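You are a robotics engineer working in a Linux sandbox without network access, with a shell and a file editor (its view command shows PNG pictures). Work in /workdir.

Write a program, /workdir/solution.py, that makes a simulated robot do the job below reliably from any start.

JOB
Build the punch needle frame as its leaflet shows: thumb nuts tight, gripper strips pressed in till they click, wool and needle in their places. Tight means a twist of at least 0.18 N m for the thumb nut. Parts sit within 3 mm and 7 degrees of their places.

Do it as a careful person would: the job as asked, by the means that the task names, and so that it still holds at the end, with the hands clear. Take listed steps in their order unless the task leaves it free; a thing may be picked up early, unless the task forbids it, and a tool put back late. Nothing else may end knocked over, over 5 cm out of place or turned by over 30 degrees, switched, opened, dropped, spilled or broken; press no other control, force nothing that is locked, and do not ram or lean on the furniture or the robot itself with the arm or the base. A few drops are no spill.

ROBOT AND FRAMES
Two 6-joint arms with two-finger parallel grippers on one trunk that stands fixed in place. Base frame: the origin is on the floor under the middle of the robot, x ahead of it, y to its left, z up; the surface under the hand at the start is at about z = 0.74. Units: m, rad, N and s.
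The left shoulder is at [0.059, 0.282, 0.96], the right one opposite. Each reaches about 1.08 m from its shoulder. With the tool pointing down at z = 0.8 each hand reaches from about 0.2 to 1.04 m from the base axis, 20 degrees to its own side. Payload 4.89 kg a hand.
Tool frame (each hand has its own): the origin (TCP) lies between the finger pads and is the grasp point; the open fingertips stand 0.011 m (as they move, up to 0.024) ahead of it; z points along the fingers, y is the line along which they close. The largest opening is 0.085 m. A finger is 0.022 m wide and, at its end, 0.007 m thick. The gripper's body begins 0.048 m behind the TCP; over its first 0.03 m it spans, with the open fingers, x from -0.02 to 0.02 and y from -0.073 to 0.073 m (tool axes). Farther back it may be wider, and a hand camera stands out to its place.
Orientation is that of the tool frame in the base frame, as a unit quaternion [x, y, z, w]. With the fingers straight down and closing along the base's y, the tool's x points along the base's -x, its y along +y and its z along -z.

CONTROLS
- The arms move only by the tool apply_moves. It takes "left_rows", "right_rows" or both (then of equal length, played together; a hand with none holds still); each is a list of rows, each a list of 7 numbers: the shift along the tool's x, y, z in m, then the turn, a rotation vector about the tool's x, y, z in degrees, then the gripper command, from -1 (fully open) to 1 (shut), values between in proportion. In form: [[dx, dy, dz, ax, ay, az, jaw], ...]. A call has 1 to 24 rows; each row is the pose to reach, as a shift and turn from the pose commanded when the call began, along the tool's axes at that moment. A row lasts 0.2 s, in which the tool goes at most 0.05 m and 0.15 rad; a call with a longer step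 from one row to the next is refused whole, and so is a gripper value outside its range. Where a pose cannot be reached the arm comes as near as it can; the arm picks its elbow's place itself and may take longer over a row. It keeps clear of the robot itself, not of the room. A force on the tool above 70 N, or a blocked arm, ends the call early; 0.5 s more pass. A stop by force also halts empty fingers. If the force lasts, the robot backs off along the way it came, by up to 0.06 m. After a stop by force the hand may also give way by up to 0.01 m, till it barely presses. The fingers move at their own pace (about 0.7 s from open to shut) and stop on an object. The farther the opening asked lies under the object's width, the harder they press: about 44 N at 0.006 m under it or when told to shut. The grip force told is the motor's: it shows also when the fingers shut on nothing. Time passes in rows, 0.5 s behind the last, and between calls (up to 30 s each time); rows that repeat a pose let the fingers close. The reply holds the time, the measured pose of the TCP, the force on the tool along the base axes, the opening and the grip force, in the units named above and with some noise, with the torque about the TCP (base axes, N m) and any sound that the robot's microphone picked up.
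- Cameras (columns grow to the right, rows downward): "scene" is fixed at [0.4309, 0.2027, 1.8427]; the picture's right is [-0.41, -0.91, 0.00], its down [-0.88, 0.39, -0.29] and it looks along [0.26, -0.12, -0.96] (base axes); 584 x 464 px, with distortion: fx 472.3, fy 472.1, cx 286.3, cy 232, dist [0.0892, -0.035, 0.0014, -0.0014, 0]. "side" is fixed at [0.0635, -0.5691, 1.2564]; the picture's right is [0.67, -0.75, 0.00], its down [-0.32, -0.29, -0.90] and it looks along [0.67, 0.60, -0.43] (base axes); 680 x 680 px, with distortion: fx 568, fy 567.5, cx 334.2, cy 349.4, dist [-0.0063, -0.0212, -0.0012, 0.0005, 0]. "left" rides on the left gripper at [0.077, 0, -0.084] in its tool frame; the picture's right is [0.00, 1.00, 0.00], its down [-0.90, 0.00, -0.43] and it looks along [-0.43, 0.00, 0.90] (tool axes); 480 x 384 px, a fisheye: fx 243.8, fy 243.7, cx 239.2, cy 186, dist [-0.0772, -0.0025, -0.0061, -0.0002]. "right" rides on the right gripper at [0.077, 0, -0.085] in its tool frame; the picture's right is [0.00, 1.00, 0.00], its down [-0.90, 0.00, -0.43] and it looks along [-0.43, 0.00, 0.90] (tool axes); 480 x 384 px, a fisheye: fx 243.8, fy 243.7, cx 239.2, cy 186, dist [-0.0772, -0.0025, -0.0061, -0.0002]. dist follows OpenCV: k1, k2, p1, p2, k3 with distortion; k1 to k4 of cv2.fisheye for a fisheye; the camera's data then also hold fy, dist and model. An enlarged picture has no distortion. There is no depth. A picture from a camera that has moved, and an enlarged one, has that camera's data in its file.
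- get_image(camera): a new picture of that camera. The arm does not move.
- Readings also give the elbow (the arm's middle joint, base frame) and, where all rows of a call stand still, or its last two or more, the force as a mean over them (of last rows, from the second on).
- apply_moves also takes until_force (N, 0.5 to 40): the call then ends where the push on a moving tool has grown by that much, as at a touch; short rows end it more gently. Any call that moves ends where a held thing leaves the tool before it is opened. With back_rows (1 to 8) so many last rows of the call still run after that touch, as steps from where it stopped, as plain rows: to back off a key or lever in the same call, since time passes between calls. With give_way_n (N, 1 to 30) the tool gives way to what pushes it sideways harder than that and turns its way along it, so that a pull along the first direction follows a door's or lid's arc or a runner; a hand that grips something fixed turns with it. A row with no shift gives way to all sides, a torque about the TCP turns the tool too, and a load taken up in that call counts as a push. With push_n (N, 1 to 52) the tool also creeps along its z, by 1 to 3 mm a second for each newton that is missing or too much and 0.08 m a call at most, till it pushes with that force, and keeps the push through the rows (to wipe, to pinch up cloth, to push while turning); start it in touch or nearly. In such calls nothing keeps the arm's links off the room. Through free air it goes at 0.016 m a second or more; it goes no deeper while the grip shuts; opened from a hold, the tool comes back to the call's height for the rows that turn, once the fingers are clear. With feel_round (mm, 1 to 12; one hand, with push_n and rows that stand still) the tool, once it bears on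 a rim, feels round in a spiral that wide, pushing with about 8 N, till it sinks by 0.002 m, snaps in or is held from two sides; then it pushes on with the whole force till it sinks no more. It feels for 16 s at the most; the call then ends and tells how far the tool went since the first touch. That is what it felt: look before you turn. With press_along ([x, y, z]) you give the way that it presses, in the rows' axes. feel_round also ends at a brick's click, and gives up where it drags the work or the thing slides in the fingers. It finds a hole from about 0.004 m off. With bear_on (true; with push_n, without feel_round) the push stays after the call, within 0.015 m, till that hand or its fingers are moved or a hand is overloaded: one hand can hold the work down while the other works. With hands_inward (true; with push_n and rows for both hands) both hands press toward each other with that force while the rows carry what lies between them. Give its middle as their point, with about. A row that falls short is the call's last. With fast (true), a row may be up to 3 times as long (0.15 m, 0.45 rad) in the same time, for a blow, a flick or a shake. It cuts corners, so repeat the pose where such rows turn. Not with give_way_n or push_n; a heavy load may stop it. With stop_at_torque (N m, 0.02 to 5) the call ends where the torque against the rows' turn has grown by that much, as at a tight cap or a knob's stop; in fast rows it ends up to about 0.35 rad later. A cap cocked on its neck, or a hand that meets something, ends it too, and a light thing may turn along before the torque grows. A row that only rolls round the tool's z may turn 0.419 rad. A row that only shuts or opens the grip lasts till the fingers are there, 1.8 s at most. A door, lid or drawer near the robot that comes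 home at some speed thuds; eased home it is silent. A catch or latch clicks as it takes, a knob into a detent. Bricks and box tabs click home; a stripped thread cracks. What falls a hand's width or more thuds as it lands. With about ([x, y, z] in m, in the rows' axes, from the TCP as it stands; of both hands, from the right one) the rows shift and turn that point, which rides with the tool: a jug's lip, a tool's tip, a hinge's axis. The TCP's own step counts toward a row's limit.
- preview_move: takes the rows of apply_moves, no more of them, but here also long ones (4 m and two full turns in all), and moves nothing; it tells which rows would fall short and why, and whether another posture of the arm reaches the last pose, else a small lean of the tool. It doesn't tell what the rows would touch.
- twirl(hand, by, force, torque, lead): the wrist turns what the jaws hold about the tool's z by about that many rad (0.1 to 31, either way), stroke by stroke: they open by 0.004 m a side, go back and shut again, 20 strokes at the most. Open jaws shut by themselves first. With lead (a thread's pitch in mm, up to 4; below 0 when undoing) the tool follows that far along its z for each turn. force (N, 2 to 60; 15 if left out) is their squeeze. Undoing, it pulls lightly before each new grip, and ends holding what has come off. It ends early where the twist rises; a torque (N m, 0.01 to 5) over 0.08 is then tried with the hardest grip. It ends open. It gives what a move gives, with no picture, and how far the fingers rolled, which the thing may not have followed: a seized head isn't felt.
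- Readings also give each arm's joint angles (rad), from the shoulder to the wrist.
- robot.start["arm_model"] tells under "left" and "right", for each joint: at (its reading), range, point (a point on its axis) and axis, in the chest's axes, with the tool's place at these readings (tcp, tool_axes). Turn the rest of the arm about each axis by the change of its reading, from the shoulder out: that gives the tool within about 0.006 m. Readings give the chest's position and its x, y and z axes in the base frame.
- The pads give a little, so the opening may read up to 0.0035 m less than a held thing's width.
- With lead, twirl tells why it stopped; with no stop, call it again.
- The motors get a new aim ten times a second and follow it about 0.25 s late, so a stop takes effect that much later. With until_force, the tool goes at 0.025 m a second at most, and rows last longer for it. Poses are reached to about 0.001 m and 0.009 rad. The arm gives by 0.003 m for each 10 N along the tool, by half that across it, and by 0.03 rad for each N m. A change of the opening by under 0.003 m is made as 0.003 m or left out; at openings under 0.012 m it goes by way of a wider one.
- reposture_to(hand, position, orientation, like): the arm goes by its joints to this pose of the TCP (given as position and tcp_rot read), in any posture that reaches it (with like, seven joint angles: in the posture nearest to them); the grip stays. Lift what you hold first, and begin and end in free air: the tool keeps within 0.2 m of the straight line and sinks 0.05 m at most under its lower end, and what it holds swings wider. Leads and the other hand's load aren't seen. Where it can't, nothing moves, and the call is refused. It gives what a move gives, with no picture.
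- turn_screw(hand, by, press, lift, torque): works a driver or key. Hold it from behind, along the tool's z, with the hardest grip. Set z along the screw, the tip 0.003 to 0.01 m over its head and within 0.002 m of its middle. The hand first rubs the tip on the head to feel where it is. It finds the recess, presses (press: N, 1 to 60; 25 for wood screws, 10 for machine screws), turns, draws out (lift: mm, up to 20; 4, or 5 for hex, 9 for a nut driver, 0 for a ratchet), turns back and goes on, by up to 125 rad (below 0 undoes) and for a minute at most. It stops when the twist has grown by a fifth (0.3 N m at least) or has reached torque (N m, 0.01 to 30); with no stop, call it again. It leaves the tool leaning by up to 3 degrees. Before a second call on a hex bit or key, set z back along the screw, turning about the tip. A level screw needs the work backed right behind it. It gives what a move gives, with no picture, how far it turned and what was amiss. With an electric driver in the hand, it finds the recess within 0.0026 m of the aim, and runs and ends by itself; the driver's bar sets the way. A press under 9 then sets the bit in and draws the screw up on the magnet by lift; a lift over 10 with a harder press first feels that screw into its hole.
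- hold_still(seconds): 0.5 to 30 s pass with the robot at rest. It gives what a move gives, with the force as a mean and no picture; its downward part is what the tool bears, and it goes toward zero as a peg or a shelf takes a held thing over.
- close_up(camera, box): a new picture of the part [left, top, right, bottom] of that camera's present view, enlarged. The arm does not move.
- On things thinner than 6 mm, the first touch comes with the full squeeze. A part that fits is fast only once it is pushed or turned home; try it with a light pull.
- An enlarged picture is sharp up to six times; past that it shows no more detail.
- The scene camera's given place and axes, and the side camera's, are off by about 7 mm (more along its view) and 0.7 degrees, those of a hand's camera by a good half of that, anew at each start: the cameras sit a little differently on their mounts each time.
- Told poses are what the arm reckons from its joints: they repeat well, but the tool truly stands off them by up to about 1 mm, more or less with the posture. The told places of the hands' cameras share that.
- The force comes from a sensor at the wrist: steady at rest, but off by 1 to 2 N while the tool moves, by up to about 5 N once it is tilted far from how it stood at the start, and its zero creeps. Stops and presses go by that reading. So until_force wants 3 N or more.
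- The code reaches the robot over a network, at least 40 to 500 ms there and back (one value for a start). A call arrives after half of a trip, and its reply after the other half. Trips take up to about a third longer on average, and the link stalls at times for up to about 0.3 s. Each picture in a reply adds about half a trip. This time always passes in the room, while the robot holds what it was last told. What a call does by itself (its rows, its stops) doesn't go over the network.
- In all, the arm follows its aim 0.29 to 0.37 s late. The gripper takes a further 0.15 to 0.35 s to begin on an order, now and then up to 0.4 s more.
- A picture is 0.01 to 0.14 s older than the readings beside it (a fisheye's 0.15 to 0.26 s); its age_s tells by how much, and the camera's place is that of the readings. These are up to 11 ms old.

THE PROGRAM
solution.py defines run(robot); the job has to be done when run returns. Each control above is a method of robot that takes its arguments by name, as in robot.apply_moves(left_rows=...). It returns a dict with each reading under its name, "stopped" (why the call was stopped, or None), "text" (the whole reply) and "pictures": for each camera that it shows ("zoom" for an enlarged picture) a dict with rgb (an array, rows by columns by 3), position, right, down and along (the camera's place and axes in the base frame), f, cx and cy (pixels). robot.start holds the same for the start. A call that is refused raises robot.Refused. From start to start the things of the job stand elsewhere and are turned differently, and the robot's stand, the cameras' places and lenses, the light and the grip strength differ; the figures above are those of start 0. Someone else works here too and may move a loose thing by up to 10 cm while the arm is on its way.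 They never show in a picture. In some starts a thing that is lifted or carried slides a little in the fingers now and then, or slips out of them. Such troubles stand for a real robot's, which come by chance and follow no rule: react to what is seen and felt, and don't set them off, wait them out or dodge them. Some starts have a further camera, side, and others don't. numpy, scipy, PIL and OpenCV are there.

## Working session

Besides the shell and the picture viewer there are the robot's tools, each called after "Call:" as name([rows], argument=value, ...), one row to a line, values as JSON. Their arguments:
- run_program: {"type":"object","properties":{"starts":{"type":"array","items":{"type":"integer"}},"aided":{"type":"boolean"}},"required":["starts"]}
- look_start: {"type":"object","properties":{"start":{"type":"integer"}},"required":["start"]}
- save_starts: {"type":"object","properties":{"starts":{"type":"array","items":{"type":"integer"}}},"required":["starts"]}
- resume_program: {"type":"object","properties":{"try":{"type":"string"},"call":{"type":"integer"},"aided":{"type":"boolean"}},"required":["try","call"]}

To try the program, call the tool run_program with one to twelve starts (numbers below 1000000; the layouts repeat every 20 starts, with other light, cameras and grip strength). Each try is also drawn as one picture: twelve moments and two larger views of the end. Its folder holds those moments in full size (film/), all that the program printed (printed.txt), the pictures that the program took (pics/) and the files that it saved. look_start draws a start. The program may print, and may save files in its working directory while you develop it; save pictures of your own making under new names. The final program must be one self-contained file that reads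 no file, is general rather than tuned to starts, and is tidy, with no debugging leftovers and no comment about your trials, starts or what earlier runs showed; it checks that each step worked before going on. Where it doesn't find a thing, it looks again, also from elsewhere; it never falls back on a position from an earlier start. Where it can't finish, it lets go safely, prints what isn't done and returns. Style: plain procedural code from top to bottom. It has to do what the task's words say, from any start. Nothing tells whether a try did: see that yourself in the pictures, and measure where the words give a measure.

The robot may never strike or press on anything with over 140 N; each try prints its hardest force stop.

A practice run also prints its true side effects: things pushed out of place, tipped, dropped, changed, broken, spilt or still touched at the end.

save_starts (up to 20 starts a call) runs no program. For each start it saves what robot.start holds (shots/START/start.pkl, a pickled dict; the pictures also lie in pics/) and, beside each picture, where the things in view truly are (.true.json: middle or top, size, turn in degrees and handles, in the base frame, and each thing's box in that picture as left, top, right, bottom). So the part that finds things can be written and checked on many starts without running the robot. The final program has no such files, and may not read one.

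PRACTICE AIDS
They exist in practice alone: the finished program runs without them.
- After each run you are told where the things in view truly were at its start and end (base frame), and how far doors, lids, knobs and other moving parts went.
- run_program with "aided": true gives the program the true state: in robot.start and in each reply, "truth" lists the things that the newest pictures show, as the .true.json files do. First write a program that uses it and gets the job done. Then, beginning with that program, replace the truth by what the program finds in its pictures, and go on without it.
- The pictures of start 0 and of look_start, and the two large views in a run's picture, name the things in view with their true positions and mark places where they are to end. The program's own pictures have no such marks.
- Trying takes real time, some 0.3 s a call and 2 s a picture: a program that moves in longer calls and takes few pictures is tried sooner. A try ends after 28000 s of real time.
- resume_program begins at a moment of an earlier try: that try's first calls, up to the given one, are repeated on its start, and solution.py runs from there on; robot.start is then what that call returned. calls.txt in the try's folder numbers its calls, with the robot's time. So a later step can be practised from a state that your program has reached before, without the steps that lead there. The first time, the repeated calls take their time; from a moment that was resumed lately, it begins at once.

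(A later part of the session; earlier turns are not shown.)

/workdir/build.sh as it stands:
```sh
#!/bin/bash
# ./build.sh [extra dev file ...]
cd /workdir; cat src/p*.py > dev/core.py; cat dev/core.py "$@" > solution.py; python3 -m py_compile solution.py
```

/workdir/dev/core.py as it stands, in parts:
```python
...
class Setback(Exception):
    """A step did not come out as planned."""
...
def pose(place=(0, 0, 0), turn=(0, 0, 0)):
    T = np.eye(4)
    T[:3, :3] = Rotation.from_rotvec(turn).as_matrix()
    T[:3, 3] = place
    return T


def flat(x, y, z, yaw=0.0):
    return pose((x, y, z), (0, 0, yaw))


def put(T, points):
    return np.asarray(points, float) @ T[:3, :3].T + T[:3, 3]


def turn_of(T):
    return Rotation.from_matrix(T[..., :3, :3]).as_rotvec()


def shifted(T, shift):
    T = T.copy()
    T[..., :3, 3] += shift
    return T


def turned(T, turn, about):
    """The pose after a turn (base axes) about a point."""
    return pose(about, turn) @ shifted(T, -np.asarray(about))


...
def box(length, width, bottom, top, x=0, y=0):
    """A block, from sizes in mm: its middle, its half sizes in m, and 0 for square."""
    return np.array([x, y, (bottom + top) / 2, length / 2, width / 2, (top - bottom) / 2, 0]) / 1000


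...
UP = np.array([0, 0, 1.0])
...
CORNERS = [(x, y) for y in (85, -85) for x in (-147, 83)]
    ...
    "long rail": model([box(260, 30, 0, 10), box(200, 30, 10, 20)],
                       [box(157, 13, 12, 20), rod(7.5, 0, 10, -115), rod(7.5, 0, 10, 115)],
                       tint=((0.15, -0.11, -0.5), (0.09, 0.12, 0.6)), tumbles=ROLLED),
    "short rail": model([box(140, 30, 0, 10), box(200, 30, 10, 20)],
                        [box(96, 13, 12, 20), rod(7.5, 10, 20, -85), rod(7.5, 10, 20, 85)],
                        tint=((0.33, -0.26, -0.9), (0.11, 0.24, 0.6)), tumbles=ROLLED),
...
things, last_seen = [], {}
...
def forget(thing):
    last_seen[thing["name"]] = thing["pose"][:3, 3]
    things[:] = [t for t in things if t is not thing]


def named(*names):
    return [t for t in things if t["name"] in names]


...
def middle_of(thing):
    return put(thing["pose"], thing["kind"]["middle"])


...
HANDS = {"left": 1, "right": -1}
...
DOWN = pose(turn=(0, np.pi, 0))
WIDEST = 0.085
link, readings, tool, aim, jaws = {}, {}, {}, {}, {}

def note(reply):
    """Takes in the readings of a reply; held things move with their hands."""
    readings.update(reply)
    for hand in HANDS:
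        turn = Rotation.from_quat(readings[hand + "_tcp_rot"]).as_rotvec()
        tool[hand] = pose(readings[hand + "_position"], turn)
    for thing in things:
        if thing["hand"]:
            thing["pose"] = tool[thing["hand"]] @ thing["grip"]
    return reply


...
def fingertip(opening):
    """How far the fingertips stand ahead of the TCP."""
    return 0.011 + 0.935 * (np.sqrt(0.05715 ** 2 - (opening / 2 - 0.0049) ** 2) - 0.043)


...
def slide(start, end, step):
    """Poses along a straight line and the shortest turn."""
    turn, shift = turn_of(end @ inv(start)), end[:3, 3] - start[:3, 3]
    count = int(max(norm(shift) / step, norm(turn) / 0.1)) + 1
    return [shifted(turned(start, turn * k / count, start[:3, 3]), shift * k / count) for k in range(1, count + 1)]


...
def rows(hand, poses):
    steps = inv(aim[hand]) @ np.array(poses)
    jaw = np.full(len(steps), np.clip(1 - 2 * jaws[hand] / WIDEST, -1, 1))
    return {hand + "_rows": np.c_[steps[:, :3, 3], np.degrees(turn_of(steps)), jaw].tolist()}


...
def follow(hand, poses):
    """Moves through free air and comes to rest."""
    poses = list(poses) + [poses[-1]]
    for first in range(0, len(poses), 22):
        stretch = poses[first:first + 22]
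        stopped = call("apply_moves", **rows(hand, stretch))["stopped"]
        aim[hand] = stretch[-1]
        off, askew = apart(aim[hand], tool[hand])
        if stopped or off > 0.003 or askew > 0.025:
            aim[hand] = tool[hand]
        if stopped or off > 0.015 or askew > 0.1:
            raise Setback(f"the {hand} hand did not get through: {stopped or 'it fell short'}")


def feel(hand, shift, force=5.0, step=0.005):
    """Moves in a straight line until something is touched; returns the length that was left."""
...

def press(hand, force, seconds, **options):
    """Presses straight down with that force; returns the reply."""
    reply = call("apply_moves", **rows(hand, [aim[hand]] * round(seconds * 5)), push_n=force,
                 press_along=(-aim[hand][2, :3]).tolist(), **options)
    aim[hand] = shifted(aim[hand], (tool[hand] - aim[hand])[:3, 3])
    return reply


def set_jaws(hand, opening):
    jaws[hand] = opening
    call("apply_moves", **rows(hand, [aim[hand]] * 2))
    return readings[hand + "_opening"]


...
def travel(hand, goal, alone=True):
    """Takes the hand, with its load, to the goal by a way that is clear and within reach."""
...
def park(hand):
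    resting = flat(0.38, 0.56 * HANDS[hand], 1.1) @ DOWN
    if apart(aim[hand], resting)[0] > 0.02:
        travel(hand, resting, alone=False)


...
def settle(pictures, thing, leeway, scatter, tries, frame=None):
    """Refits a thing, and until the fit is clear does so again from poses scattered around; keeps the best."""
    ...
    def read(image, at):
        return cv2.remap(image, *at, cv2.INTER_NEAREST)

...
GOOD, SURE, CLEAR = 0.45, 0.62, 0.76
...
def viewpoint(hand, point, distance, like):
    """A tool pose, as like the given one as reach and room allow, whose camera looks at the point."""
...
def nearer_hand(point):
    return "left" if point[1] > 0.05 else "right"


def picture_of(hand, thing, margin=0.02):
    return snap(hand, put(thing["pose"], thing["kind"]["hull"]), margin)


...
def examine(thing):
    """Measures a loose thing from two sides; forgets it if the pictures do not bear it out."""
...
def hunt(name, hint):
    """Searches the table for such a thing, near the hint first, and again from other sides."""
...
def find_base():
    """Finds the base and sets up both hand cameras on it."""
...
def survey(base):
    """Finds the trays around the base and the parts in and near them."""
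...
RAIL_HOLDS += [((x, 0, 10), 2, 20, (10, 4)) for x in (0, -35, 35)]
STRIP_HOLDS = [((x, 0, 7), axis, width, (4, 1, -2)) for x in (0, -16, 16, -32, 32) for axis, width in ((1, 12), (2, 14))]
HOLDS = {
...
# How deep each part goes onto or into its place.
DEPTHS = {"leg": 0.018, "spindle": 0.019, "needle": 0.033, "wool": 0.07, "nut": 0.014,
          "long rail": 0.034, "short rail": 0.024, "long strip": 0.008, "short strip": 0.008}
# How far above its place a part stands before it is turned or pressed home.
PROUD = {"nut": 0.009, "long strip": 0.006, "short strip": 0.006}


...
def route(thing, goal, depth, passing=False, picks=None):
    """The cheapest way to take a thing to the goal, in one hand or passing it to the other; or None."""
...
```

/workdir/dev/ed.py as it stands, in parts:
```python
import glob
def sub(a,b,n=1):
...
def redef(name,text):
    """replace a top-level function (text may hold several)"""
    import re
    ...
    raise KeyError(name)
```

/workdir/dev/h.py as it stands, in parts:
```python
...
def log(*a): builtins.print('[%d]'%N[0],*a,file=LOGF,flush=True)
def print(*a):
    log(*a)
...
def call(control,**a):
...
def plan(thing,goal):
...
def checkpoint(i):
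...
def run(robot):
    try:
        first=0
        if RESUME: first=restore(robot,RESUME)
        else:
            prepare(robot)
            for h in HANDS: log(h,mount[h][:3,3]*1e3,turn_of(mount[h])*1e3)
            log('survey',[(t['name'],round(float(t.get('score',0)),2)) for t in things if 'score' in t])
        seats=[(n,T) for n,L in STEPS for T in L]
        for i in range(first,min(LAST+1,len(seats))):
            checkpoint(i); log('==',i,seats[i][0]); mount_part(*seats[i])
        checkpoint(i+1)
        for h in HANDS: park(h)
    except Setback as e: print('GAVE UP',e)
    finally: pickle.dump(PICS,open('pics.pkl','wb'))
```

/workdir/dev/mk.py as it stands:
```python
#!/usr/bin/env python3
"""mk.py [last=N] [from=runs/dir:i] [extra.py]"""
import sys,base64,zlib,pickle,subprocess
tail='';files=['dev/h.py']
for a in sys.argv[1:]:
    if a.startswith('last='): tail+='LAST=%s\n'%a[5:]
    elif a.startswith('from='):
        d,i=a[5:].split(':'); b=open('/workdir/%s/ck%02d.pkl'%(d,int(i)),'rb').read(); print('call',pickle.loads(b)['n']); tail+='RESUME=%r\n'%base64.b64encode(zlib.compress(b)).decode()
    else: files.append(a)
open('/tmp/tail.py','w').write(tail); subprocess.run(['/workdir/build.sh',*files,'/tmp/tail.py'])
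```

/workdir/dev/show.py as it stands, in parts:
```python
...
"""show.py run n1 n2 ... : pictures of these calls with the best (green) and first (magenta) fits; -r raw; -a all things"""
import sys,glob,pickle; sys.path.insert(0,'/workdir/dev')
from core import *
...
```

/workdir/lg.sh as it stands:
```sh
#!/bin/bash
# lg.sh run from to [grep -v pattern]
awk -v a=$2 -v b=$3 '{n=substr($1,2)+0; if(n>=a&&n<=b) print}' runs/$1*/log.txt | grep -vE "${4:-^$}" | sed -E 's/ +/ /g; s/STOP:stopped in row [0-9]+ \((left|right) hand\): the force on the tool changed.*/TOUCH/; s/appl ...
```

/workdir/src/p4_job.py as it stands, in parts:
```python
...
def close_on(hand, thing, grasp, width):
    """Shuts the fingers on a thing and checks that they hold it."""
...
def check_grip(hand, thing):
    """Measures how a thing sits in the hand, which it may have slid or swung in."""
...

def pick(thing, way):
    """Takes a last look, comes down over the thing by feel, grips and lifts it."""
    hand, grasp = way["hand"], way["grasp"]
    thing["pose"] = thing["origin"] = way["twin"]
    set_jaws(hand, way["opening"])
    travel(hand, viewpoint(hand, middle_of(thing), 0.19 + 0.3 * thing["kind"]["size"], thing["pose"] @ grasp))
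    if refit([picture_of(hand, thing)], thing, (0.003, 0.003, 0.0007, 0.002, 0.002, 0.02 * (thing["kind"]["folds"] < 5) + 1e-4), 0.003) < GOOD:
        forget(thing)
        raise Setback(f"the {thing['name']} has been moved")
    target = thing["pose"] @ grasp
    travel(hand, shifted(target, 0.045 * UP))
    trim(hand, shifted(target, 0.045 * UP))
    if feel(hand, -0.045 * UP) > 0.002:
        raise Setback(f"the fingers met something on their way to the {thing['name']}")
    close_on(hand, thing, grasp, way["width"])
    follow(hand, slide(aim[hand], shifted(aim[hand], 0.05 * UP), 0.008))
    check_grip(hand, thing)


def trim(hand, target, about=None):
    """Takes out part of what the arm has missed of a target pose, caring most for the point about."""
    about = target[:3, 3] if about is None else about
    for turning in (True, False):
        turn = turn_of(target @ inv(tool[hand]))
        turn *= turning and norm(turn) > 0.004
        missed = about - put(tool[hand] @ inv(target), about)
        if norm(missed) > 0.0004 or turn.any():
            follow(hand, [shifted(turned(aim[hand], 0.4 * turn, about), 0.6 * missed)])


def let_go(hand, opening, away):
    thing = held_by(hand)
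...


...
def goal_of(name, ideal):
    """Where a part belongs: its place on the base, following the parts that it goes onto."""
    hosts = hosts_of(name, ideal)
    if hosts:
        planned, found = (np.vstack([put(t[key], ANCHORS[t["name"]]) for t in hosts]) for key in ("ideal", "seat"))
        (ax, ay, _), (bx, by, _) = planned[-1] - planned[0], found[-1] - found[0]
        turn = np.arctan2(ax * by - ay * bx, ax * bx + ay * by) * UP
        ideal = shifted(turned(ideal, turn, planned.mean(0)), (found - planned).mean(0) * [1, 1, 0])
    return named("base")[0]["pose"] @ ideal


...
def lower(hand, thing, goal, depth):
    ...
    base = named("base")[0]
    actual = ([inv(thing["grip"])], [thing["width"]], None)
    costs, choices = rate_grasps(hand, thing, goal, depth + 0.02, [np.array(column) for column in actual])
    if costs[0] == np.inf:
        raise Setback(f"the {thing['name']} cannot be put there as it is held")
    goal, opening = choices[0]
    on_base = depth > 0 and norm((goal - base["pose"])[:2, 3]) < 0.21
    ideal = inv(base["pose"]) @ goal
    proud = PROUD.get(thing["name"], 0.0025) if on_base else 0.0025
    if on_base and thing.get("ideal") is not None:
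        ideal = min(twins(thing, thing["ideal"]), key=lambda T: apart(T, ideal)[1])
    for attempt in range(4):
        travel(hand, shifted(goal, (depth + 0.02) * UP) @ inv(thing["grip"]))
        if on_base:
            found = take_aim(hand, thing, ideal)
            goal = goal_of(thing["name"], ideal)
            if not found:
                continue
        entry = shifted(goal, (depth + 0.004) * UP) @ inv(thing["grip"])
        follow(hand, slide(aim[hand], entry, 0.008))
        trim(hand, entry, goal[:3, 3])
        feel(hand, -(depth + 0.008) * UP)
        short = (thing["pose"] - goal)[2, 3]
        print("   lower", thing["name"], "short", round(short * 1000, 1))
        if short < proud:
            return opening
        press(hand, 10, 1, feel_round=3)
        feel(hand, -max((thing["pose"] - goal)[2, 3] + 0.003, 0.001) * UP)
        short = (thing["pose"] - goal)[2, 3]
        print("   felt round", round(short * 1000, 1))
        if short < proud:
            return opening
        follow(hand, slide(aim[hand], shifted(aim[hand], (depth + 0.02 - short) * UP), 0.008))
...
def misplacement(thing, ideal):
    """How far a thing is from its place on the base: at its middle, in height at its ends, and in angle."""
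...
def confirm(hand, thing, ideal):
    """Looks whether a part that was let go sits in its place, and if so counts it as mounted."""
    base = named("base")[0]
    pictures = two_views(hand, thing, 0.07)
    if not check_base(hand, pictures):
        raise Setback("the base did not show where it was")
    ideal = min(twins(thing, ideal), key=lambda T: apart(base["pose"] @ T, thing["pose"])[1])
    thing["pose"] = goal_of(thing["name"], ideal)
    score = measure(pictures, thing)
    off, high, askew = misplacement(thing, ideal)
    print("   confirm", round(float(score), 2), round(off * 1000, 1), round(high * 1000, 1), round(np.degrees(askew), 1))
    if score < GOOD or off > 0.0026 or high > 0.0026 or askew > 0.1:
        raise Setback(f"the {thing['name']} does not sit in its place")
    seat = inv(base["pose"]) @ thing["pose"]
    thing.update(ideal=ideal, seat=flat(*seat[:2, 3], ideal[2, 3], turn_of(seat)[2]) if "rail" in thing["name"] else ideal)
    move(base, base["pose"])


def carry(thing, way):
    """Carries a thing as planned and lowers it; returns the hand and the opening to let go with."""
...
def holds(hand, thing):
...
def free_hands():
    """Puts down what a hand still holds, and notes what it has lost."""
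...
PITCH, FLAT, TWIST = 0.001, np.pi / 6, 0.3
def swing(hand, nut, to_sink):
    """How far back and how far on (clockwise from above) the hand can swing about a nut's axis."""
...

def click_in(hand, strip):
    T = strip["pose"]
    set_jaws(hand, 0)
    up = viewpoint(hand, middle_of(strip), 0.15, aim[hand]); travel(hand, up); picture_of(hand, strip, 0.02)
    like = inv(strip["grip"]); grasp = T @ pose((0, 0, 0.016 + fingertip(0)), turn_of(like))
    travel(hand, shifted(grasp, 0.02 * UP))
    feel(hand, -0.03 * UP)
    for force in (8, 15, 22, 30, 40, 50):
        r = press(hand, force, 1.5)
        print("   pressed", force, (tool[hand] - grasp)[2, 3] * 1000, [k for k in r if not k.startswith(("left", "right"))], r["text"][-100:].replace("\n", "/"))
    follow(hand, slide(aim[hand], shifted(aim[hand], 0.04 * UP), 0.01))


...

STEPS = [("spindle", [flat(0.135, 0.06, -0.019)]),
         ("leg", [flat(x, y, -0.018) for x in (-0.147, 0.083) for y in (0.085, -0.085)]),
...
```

View /tmp/s.png

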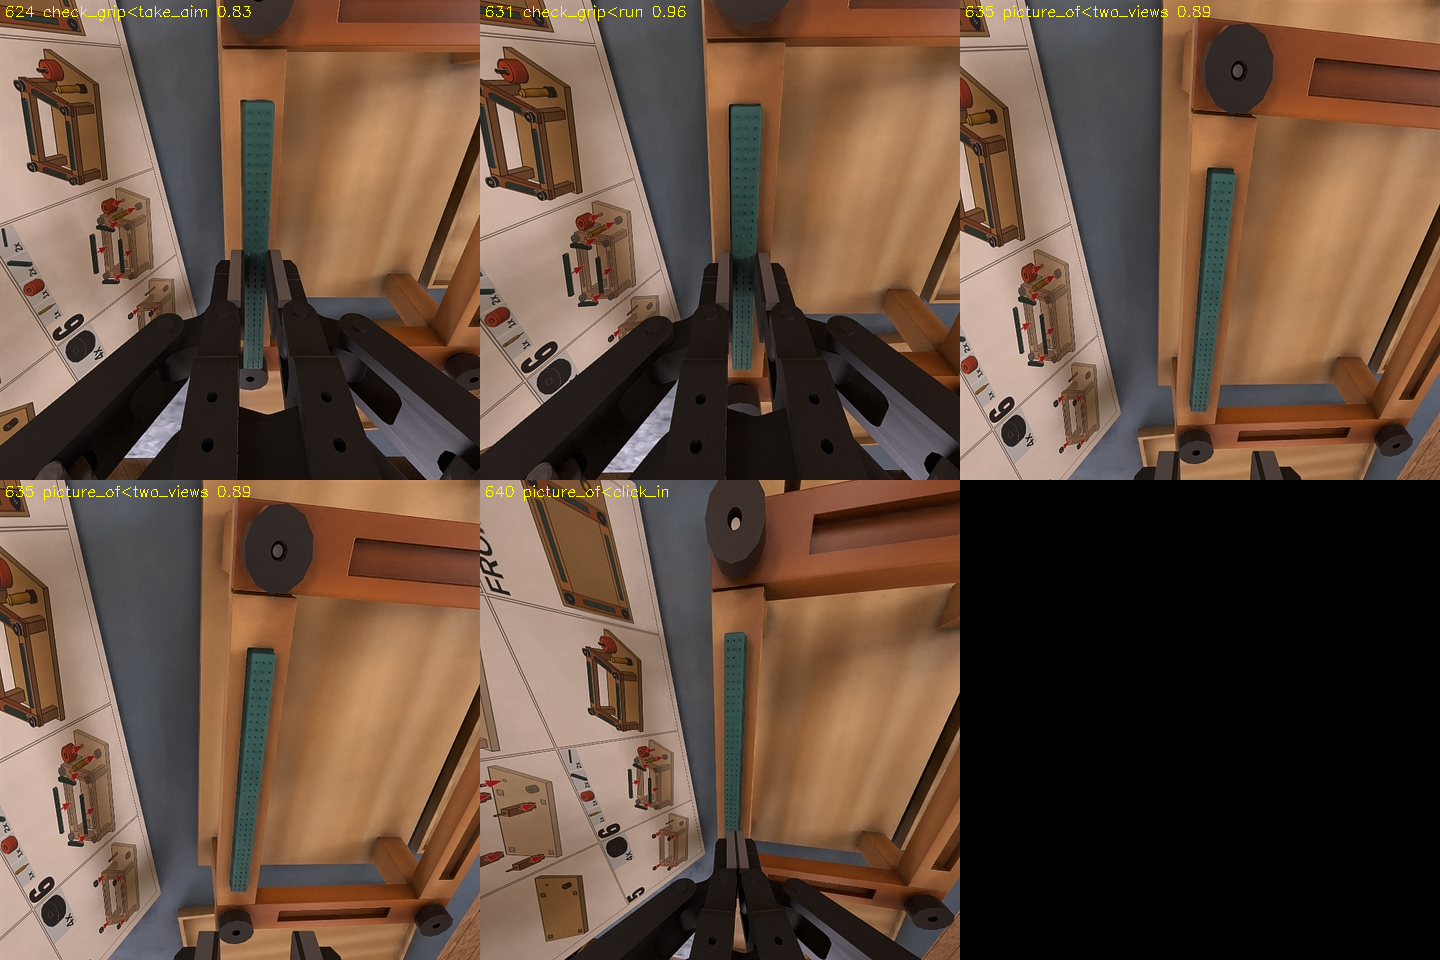

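```bash
cd /workdir
cat > /tmp/e.py <<'EOF'
import sys; sys.path.insert(0,'/workdir/dev')
from ed import *
sub('[box(157, 13, 12, 20), rod','[box(157, 13, 14, 20), rod'); sub('[box(96, 13, 12, 20), rod','[box(96, 13, 14, 20), rod')
sub('''    readings.update(reply)
''','''    readings.update(reply)
    link["snaps"] += "snap" in str(reply.get("heard"))
''')
sub('link, readings, tool, aim, jaws = {}, {}, {}, {}, {}','link, readings, tool, aim, jaws = {"snaps": 0}, {}, {}, {}, {}')
sub('if stopped or off > 0.003 or askew > 0.025:','if stopped or off > 0.0015 or askew > 0.015:')
redef('press','''
def press(hand, force, seconds, **options):
    """Presses straight down with that force, then eases off."""
    stopped = call("apply_moves", **rows(hand, [aim[hand]] * round(seconds * 5)), push_n=force,
                   press_along=(-aim[hand][2, :3]).tolist(), **options)["stopped"]
    bearing = shifted(aim[hand], (tool[hand] - aim[hand])[:3, 3])
    aim[hand] = bearing
    if not stopped:
        aim[hand] = shifted(bearing, -GIVE * readings[hand + "_contact_force"][2] * UP)
        follow(hand, [bearing])
''')
sub('WIDEST = 0.085\n','WIDEST, GIVE = 0.085, 0.0003\n')
redef('trim','''
def trim(hand, target, about=None):
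    """Takes out most of what the arm has missed of a target pose, caring most for the point about."""
    about = target[:3, 3] if about is None else about
    for turning in (True, False):
        turn = turn_of(target @ inv(tool[hand]))
        turn *= turning * np.interp(norm(turn), (0.004, 0.0041, 0.008, 0.02), (0, 0.4, 0.4, 0.9))
        missed = about - put(tool[hand] @ inv(target), about)
        if norm(missed) > 0.0004 or turn.any():
            missed *= np.interp(norm(missed), (0.0006, 0.0015), (0.6, 1))
            follow(hand, [shifted(turned(aim[hand], turn, about), missed)])
''')
sub('''DEPTHS = {"leg": 0.018, "spindle": 0.019, "needle": 0.033, "wool": 0.07, "nut": 0.014,
          "long rail": 0.034, "short rail": 0.024, "long strip": 0.008, "short strip": 0.008}
# How far above its place a part stands before it is turned or pressed home.
PROUD = {"nut": 0.009, "long strip": 0.006, "short strip": 0.006}
''','''DEPTHS = {"leg": 0.018, "spindle": 0.019, "needle": 0.033, "wool": 0.066, "nut": 0.008,
          "long rail": 0.034, "short rail": 0.024, "long strip": 0.005, "short strip": 0.005}
# How far above its place a part stands before it is turned or pressed home.
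PROUD = {"nut": 0.006, "long strip": 0.0014, "short strip": 0.0014}
''')
sub('''    proud = PROUD.get(thing["name"], 0.0025) if on_base else 0.0025
''','')
sub('if short < proud:','if short < 0.0025:',2)
sub('''    return named("base")[0]["pose"] @ ideal
''','''    return shifted(named("base")[0]["pose"] @ ideal, PROUD.get(name, 0) * UP)
''')
sub('''    """Where a part belongs: its place on the base, following the parts that it goes onto."""''','''    """Where a part is to be set down: over its place on the base, following the parts that it goes onto."""''')
sub('''    thing["pose"] = goal_of(thing["name"], ideal)
    score''','''    thing["pose"] = shifted(goal_of(thing["name"], ideal), -PROUD.get(thing["name"], 0) * UP)
    score''')
sub('for x in (0, -16, 16, -32, 32) for axis, width in ((1, 12), (2, 14))]','for x in (0, -16, 16, -32, 32) for axis, width in ((1, 12), (2, 14))]')
sub('(4, 1, -2)) for x in','(4, 2, -1.5)) for x in')
redef('pick','''
def take_hold(thing, way):
    """Takes a last look, comes down over the thing by feel and grips it."""
    hand, grasp = way["hand"], way["grasp"]
    thing["pose"] = thing["origin"] = way["twin"]
    set_jaws(hand, way["opening"])
    travel(hand, viewpoint(hand, middle_of(thing), 0.19 + 0.3 * thing["kind"]["size"], thing["pose"] @ grasp))
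    leeway = (0.003, 0.003, 0.0007, 0.002, 0.002, 0.02 if thing["kind"]["folds"] < 5 else 1e-4)
    if settle([picture_of(hand, thing)], thing, leeway, (0.003, 0.003, 0, 0, 0, 0), 4) < GOOD:
        forget(thing)
        raise Setback(f"the {thing['name']} has been moved")
    target = thing["pose"] @ grasp
    travel(hand, shifted(target, 0.045 * UP))
    trim(hand, shifted(target, 0.045 * UP))
    if feel(hand, -0.045 * UP) > 0.002:
        raise Setback(f"the fingers met something on their way to the {thing['name']}")
    close_on(hand, thing, grasp, way["width"])
''')
sub('''    pick(thing, way)
''','''    take_hold(thing, way)
    follow(way["hand"], slide(aim[way["hand"]], shifted(aim[way["hand"]], 0.05 * UP), 0.008))
    check_grip(way["hand"], thing)
''')
redef('tighten','''
def tighten(hand, nut):
    """Turns a held nut down its stud stroke by stroke, at last step by step until the twist is well over what is asked."""
    start, axis, seat = aim[hand], middle_of(nut), named("base")[0]["pose"] @ nut["ideal"]
    to_sink = max((nut["pose"] - seat)[2, 3], 0)
    back, on = swing(hand, nut, to_sink)
    nut["hand"], angle, turns, snug = None, 0.0, 0.0, False

    def at(a):
        return shifted(turned(start, -a * UP, axis), -min(turns * PITCH, to_sink) * UP)

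    while turns < 12 and on - back > FLAT:
        flats = int((angle - max(back, min(on, np.pi / 2) - np.pi)) / FLAT + 1e-6)
        jaws[hand] = nut["width"] + 0.008
        follow(hand, [aim[hand]] + [at(a) for a in np.linspace(angle, angle - flats * FLAT, 4 * flats + 1)])
        angle, idle = angle - flats * FLAT, readings[hand + "_wrist_torque"][2]
        jaws[hand] = nut["width"] - 0.007
        if snug:
            for angle in np.arange(angle, min(on, angle + 1), 0.03):
                follow(hand, [at(angle)])
                if readings[hand + "_wrist_torque"][2] - idle > TWIST and holds(hand, nut):
                    nut["pose"] = shifted(nut["pose"], -to_sink * UP)
                    return
            turns, snug = turns + 0.15, False
            continue
        end = min(on, angle + np.pi)
        poses = [aim[hand]] + [at(a) for a in np.linspace(angle, end, int((end - angle) / 0.144) + 2)[1:]]
        stopped = call("apply_moves", **rows(hand, poses), stop_at_torque=0.14)["stopped"]
        aim[hand], snug = tool[hand] if stopped else poses[-1], bool(stopped)
        swung = (1 - turn_of(aim[hand] @ inv(at(angle)))[2]) % (2 * np.pi) - 1
        angle, turns = angle + swung, turns + max(swung / (2 * np.pi), 0.1)
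        if not holds(hand, nut) or stopped and "torque" not in stopped:
            break
    let_go(hand, nut["width"] + 0.012, 0.04 * UP)
    raise Setback("the nut does not draw tight")
''')
redef('click_in','''
def click_in(hand, strip, grasp):
    """Presses on a strip with the shut fingers, harder and harder, until it is heard to click."""
    set_jaws(hand, 0)
    for along in (0, 0.3, -0.3):
        tips = strip["pose"] @ pose((along * strip["kind"]["size"], 0, 0.016), turn_of(grasp))
        target = shifted(tips @ pose((0, 0, -fingertip(0))), (0.02 + 0.011 * abs(tips[2, 0])) * UP)
        travel(hand, target)
        trim(hand, target)
        sits = abs(feel(hand, -0.026 * UP) - 0.0055) < 0.0035
        for force in (22, 36, 50):
            if sits and link["snaps"] == strip["snaps"]:
                press(hand, force, 2)
        follow(hand, slide(aim[hand], shifted(aim[hand], 0.03 * UP), 0.01))
        if link["snaps"] > strip["snaps"]:
            return
        if not sits:
            break
    raise Setback(f"the {strip['name']} does not click in")
''')
s=open('/workdir/src/p4_job.py').read()
s=s[:s.index('STEPS = [')]+'''# The leaflet's steps, each with its parts and their poses on the base; within a step the order is free.
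STEPS = [[("spindle", flat(0.135, 0.06, -0.019))] + [("leg", flat(x, y, -0.018)) for x, y in np.array(CORNERS) / 1000],
         [("long rail", flat(-0.032, y, 0.0745)) for y in (0.085, -0.085)],
         [("short rail", flat(x, 0, 0.0745, np.pi / 2)) for x in (0.083, -0.147)],
         [("nut", flat(x, y, 0.0945)) for x, y in np.array(CORNERS) / 1000],
         [("long strip", flat(-0.032, y, 0.0885)) for y in (0.085, -0.085)]
         + [("short strip", flat(x, 0, 0.0885, np.pi / 2)) for x in (-0.147, 0.083)]
         + [("wool", flat(0.135, 0.06, 0)), ("needle", flat(0.135, -0.06, -0.011))]]


def choose(name, goal):
    """Finds and measures a loose part for the goal: one that is under way, else the nearest that gave least trouble."""
    loose = [t for t in named(name) if t["seat"] is None]
    if not loose:
        return hunt(name, last_seen.get(name, goal[:3, 3]))

    def rank(thing):
        distance = norm(middle_of(thing)[:2] - goal[:2, 3])
        return distance > 0.01, thing.get("trouble", 0), distance

    thing = min(loose, key=rank)
    thing["trouble"] = thing.get("trouble", 0) + 1
    examine(thing)
    return thing


def advance(name, ideal):
    """Brings one such part a step nearer to its place on the base; True once it is there."""
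    goal = goal_of(name, ideal)
    thing = choose(name, goal)
    off, high, askew = misplacement(thing, ideal)
    there = off < 0.003 and high < PROUD.get(name, 0) + 0.002 and askew < 0.1
    way = route(thing, thing["pose"], 0) if there and name in PROUD else None if there else plan(thing, goal)
    if not way and (name in PROUD or not there):
        raise Setback(f"there is no way to take the {name}")
    arrives = there or way["goal"] is goal
    thing.update(ideal=ideal if arrives else None, snaps=link["snaps"])
    hand, opening, grasp = (way["hand"], way["opening"], way["grasp"]) if way else (nearer_hand(goal[:3, 3]), None, None)
    if not there:
        hand, opening = carry(thing, way)
        grasp = inv(thing["grip"])
    elif name == "nut":
        take_hold(thing, way)
    if arrives and name == "nut":
        tighten(hand, thing)
    if not there or name == "nut":
        let_go(hand, opening, (0.04 + (0.03 if name == "wool" else 0)) * UP)
    if not arrives:
        thing["trouble"] = -1
        return False
    if "strip" in name:
        click_in(hand, thing, grasp)
    confirm(hand, thing, ideal)
    return True


def do_step(parts):
    """Mounts the parts of a step, coming back later to one that gives trouble; returns those that are left."""
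    queue, left = [(name, ideal, 0) for name, ideal in parts], []
    while queue:
        name, ideal, tries = queue.pop(0)
        try:
            if advance(name, ideal):
                continue
            turn = 0
        except Setback as setback:
            print(f"Setback: {setback}.")
            free_hands()
            turn = len(queue) if tries > 1 else 0
        if tries < TRIES:
            queue.insert(turn, (name, ideal, tries + 1))
        else:
            left.append(name)
    return left


TRIES = 5


def prepare(robot):
    link.update(robot=robot, cameras=robot.start["pictures"])
    note(robot.start)
    for hand in HANDS:
        aim[hand], jaws[hand] = tool[hand], readings[hand + "_opening"]
    for hand in HANDS:
        park(hand)
        set_jaws(hand, 0.02)
    survey(find_base())


def run(robot):
    prepare(robot)
'''
open('/workdir/src/p4_job.py','w').write(s)
sub('''                forget(thing)
    return None
''','''                forget(thing)
    raise Setback(f"no {name} was found")
''')
s=open('/workdir/dev/h.py').read()
a=s.index('        seats=[(n,T)'); b=s.index('        for h in HANDS: park(h)')
s=s[:a]+'''        seats=[p for S in STEPS for p in S]
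        global advance
        _adv=advance; done=[first]
        def advance(name,ideal):
            if fresh[0]: checkpoint(done[0]); fresh[0]=False
            log('==',done[0],name); ok=_adv(name,ideal)
            if ok: done[0]+=1; fresh[0]=True
            return ok
        fresh=[True]
        for S in STEPS:
            todo=[(n,T) for n,T in S if not any(t['seat'] is not None and norm((t['ideal']-T)[:2,3])<.003 for t in named(n))][:max(0,LAST+1-done[0])]
            left=do_step(todo)
            if left: print('LEFT',left); break
        checkpoint(99); print('DONE',done[0],'%.0fs'%(time.time()-T0))
'''+s[b:]
open('/workdir/dev/h.py','w').write(s)
EOF
python3 /tmp/e.py; python3 dev/mk.py from=runs/015_start27:13
```

```text
call 608
```

Call:
resume_program(try="runs/015_start27", call=608)

```text
start 27: the program ran to its end; ended at 3173 s after 687 calls; force stops 2, the hardest at 74 N; side effects: none; picture: runs/017_start27/film.png
truly, at the start (base frame, m): frame base middle [0.629, 0.114, 0.763], turned -91.0 degrees; frame leg middle [0.501, -0.291, 0.813], turned -91.0 degrees; frame leg middle [0.573, -0.292, 0.813], turned -91.0 degrees; frame leg middle [0.645, -0.293, 0.813], turned -91.0 degrees; frame leg middle [0.717, -0.294, 0.813], turned -91.0 degrees; long rail middle [0.592, 0.565, 0.756], turned 5.0 degrees; long rail middle [0.597, 0.507, 0.756], turned 5.0 degrees; short rail middle [0.602, 0.449, 0.756], turned 5.0 degrees; short rail middle [0.608, 0.392, 0.756], turned 5.0 degrees; wool spindle middle [0.71, -0.193, 0.791], turned -91.0 degrees; rug wool cake middle [0.46, -0.01, 0.767], turned -90.0 degrees; rug needle middle [0.71, -0.238, 0.809], turned -91.0 degrees; thumb nut middle [0.473, 0.235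, 0.754], turned 166.0 degrees; thumb nut middle [0.47, 0.179, 0.754], turned 17.0 degrees; thumb nut middle [0.46, 0.129, 0.754], turned -90.0 degrees; thumb nut middle [0.461, 0.054, 0.754], turned -145.0 degrees
truly, at the end (base frame, m): frame base middle [0.609, 0.096, 0.763], turned -92.0 degrees; frame leg middle [0.521, 0.017, 0.809], turned -93.0 degrees; frame leg middle [0.53, 0.246, 0.809], turned -3.0 degrees; frame leg middle [0.691, 0.01, 0.809], turned -94.0 degrees; frame leg middle [0.7, 0.24, 0.809], turned -3.0 degrees; long rail middle [0.525, 0.131, 0.849], turned -92.0 degrees; long rail middle [0.695, 0.125, 0.849], turned -92.0 degrees; short rail middle [0.614, 0.243, 0.849], turned -2.0 degrees; short rail middle [0.606, 0.013, 0.849], turned -2.0 degrees; wool spindle middle [0.663, -0.042, 0.787], turned -59.0 degrees; rug wool cake middle [0.635, 0.164, 0.791], turned -90.0 degrees; rug needle middle [0.544, -0.037, 0.809], turned -145.0 degrees; thumb nut middle [0.7, 0.24, 0.867], turned 122.0 degrees; thumb nut middle [0.53, 0.246, 0.867], turned 30.0 degrees; thumb nut middle [0.521, 0.017, 0.867], turned -102.0 degrees; thumb nut middle [0.691, 0.01, 0.867], turned -158.0 degrees
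[777] Setback: the right hand did not get through: stopped in row 5 (right hand): the held thing left the tool; the commanded pose is now the measured one.
[869] Setback: no short strip was found.
[951] Setback: no short strip was found.
[961] Setback: the left hand did not get through: it fell short.
[963] Setback: the left hand did not get through: it fell short.
[982] Setback: the wool does not show in the hand.
[1046] Setback: the needle has been moved.
[1056] Setback: the needle has been moved.
[1153] Setback: no short strip was found.
[1159] Setback: the wool is not where it was seen.
[1219] Setback: no short strip was found.
[1227] Setback: there is no way to take the wool.
[1287] Setback: no short strip was found.
[1293] Setback: there is no way to take the wool.
[1294] LEFT ['short strip', 'wool']
[1294] DONE 17 1783s
```

```bash
cd /workdir; ./lg.sh 017 608 1294 | grep -E '==|lower|felt|confirm|plan|push_n|Setback| ! ' | cut -c1-150 | awk '{k=$2" "$3" "$4" "$5; if(k!=p) print; p=k}' | head -90
```

```text
[608] == 13 long strip
[613] plan long strip right cost 0.30 lean 0 open 24 grasp [-0. 0. 32.7] 1s
[630] lower long strip short 0.3
[638] . right {'push_n': 22} p [715.1 145.2 893. ] F [-2.9, -2.0, 22.1] M [-0.25, 0.28, 0.04] w 0.0 g 34 heard: snap
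[644] fit confirm long strip 0.61 d [-0.1 -0. -0.4] [0 0 2] at [715.5 145.1 852.8] 
[644] confirm 0.64 0.6 0.4 0.1
[644] == 14 long strip
[648] plan long strip right cost 0.35 lean 0 open 24 grasp [-0. 0. 32.7] 1s
[666] lower long strip short 0.3
[674] . right {'push_n': 22} p [544.6 147.3 893.7] F [-2.4, 0.9, 21.4] M [-0.25, 0.23, -0.06] w 0.0 g 34 
[676] . right {'push_n': 36} p [544.5 147.1 892.6] F [-8.0, -5.3, 35.9] M [-0.35, 0.34, -0.02] w 0.0 g 34 heard: snap
[682] fit confirm long strip 0.90 d [0.1 0.2 0.1] [0 0 1] at [545.5 146.3 852.2] 
[682] confirm 0.9 1.1 0.1 0.1
[682] == 15 short strip
[686] plan short strip left cost 0.34 lean 3 open 24 grasp [-0. 0. 32.7] 1s
[703] lower short strip short 4.2
[704] . left {'push_n': 10, 'feel_round': 3} p [632.4 261. 885.9] F [0.1, 0.5, -0.7] M [0.0, 0.0, 0.0] w 12.1 g 29 STOP:stopped in row 5 (left hand): 
[705] felt round -1.1
[717] fit confirm short strip 0.97 d [-0.6 0.4 -0.3] [ 0 0 10] at [631.3 261.4 852.8] 
[717] confirm 0.97 0.5 0.3 0.7
[717] == 16 short strip
[736] plan short strip left pass cost 1.71 lean 0 open 26 grasp [-16. 22.2 7. ] 3s
[770] lower short strip short 9.4
[771] . right {'push_n': 10, 'feel_round': 3} p [660.4 30.8 885.3] F [-0.8, 0.1, 1.3] M [-0.13, 0.0, -0.06] w 12.1 g 43 STOP:stopped in row 5 (right h
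[772] felt round 4.3
[777] ! the right hand did not get through: stopped in row 5 (right hand): the held thing left the tool; the commanded pose is now the measured one
[777] Setback: the right hand did not get through: stopped in row 5 (right hand): the held thing left the tool; the commanded pose is now the measured
[780] == 16 short strip
[788] ! the short strip is not where it was seen
[869] ! no short strip was found
[869] Setback: no short strip was found.
[870] == 16 short strip
[876] ! the short strip is not where it was seen
[951] ! no short strip was found
[951] Setback: no short strip was found.
[952] == 16 wool
[956] plan wool left cost 0.06 lean 0 open 66 grasp [-0. 0. 37.1] 1s
[961] ! the left hand did not get through: it fell short
[961] Setback: the left hand did not get through: it fell short.
[962] == 16 wool
[963] ! the left hand did not get through: it fell short
[963] Setback: the left hand did not get through: it fell short.
[964] == 16 wool
[969] plan wool left cost 0.06 lean 0 open 66 grasp [-0. 0. 37.1] 1s
[982] ! the wool does not show in the hand
[982] Setback: the wool does not show in the hand.
[987] lower wool short 11.9
[988] . left {'push_n': 10, 'feel_round': 3} p [453.1 -10.2 792. ] F [0.1, -2.4, 6.2] M [-0.02, -0.06, 0.03] w 54.1 g 17 the left tool went since the 
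[990] felt round 9.1
[996] lower wool short 8.8
[997] . left {'push_n': 10, 'feel_round': 3} p [457. -10.5 789.8] F [-3.7, 5.6, 8.6] M [0.14, -0.21, 0.12] w 54.1 g 17 the left tool went since the fi
[999] felt round 7.5
[1005] lower wool short 7.2
[1006] . left {'push_n': 10, 'feel_round': 3} p [451. -10.2 789.1] F [-1.9, -0.7, 8.0] M [0.04, -0.02, 0.02] w 54.1 g 16 the left tool went since the 
[1008] felt round 6.5
[1014] lower wool short 6.4
[1015] . left {'push_n': 10, 'feel_round': 3} p [455.1 -14.3 788.4] F [2.7, 2.0, 6.6] M [0.04, -0.13, -0.07] w 53.6 g 16 the left tool went since the 
[1017] felt round 5.8
[1018] ! the wool does not go in
[1018] ! the wool cannot be put there as it is held
[1020] ! the left hand did not get through: stopped in row 5 (left hand): the force on the tool passed its limit at 72 N (the readings are from after 
[1022] ! the wool cannot be put there as it is held
[1022] ! the left hand has no clear way
[1027] lower wool short 5.8
[1028] . left {'push_n': 10, 'feel_round': 3} p [628.5 150.5 804.7] F [2.7, 3.4, 7.3] M [0.12, -0.1, -0.08] w 53.2 g 12 the left tool went since the f
[1030] felt round 4.2
[1036] lower wool short 1.3
[1038] == 16 needle
[1043] plan needle right cost 0.02 lean 0 open 32 grasp [ -0. 0. 106.] 2s
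[1046] ! the needle has been moved
[1046] Setback: the needle has been moved.
[1047] == 16 needle
[1053] plan needle right cost 0.02 lean 0 open 32 grasp [ -0. 0. 106.] 2s
[1056] ! the needle has been moved
[1056] Setback: the needle has been moved.
[1057] == 16 needle
[1063] plan needle right cost 0.02 lean 0 open 32 grasp [ -0. 0. 106.] 2s
[1085] lower needle short 30.9
[1086] . right {'push_n': 10, 'feel_round': 3} p [542.6 -36.9 842.4] F [0.5, 1.3, 0.2] M [-0.19, 0.12, -0.01] w 18.9 g 40 STOP:stopped in row 5 (right
[1087] felt round -5.9
[1093] fit confirm needle 0.55 d [-0.5 -0.6 0.3] [0 0 0] at [544.3 -37.6 753.7] 
[1093] fit confirm needle 0.57 d [-0.1 -0.2 1.5] [ 4 -14 -10] at [545. -37.6 755.2] 
[1093] confirm 0.57 0.8 0.3 0.1
[1093] == 17 short strip
[1153] ! no short strip was found
[1153] Setback: no short strip was found.
[1154] == 17 wool
[1159] ! the wool is not where it was seen
[1159] Setback: the wool is not where it was seen.
[1160] == 17 short strip
```

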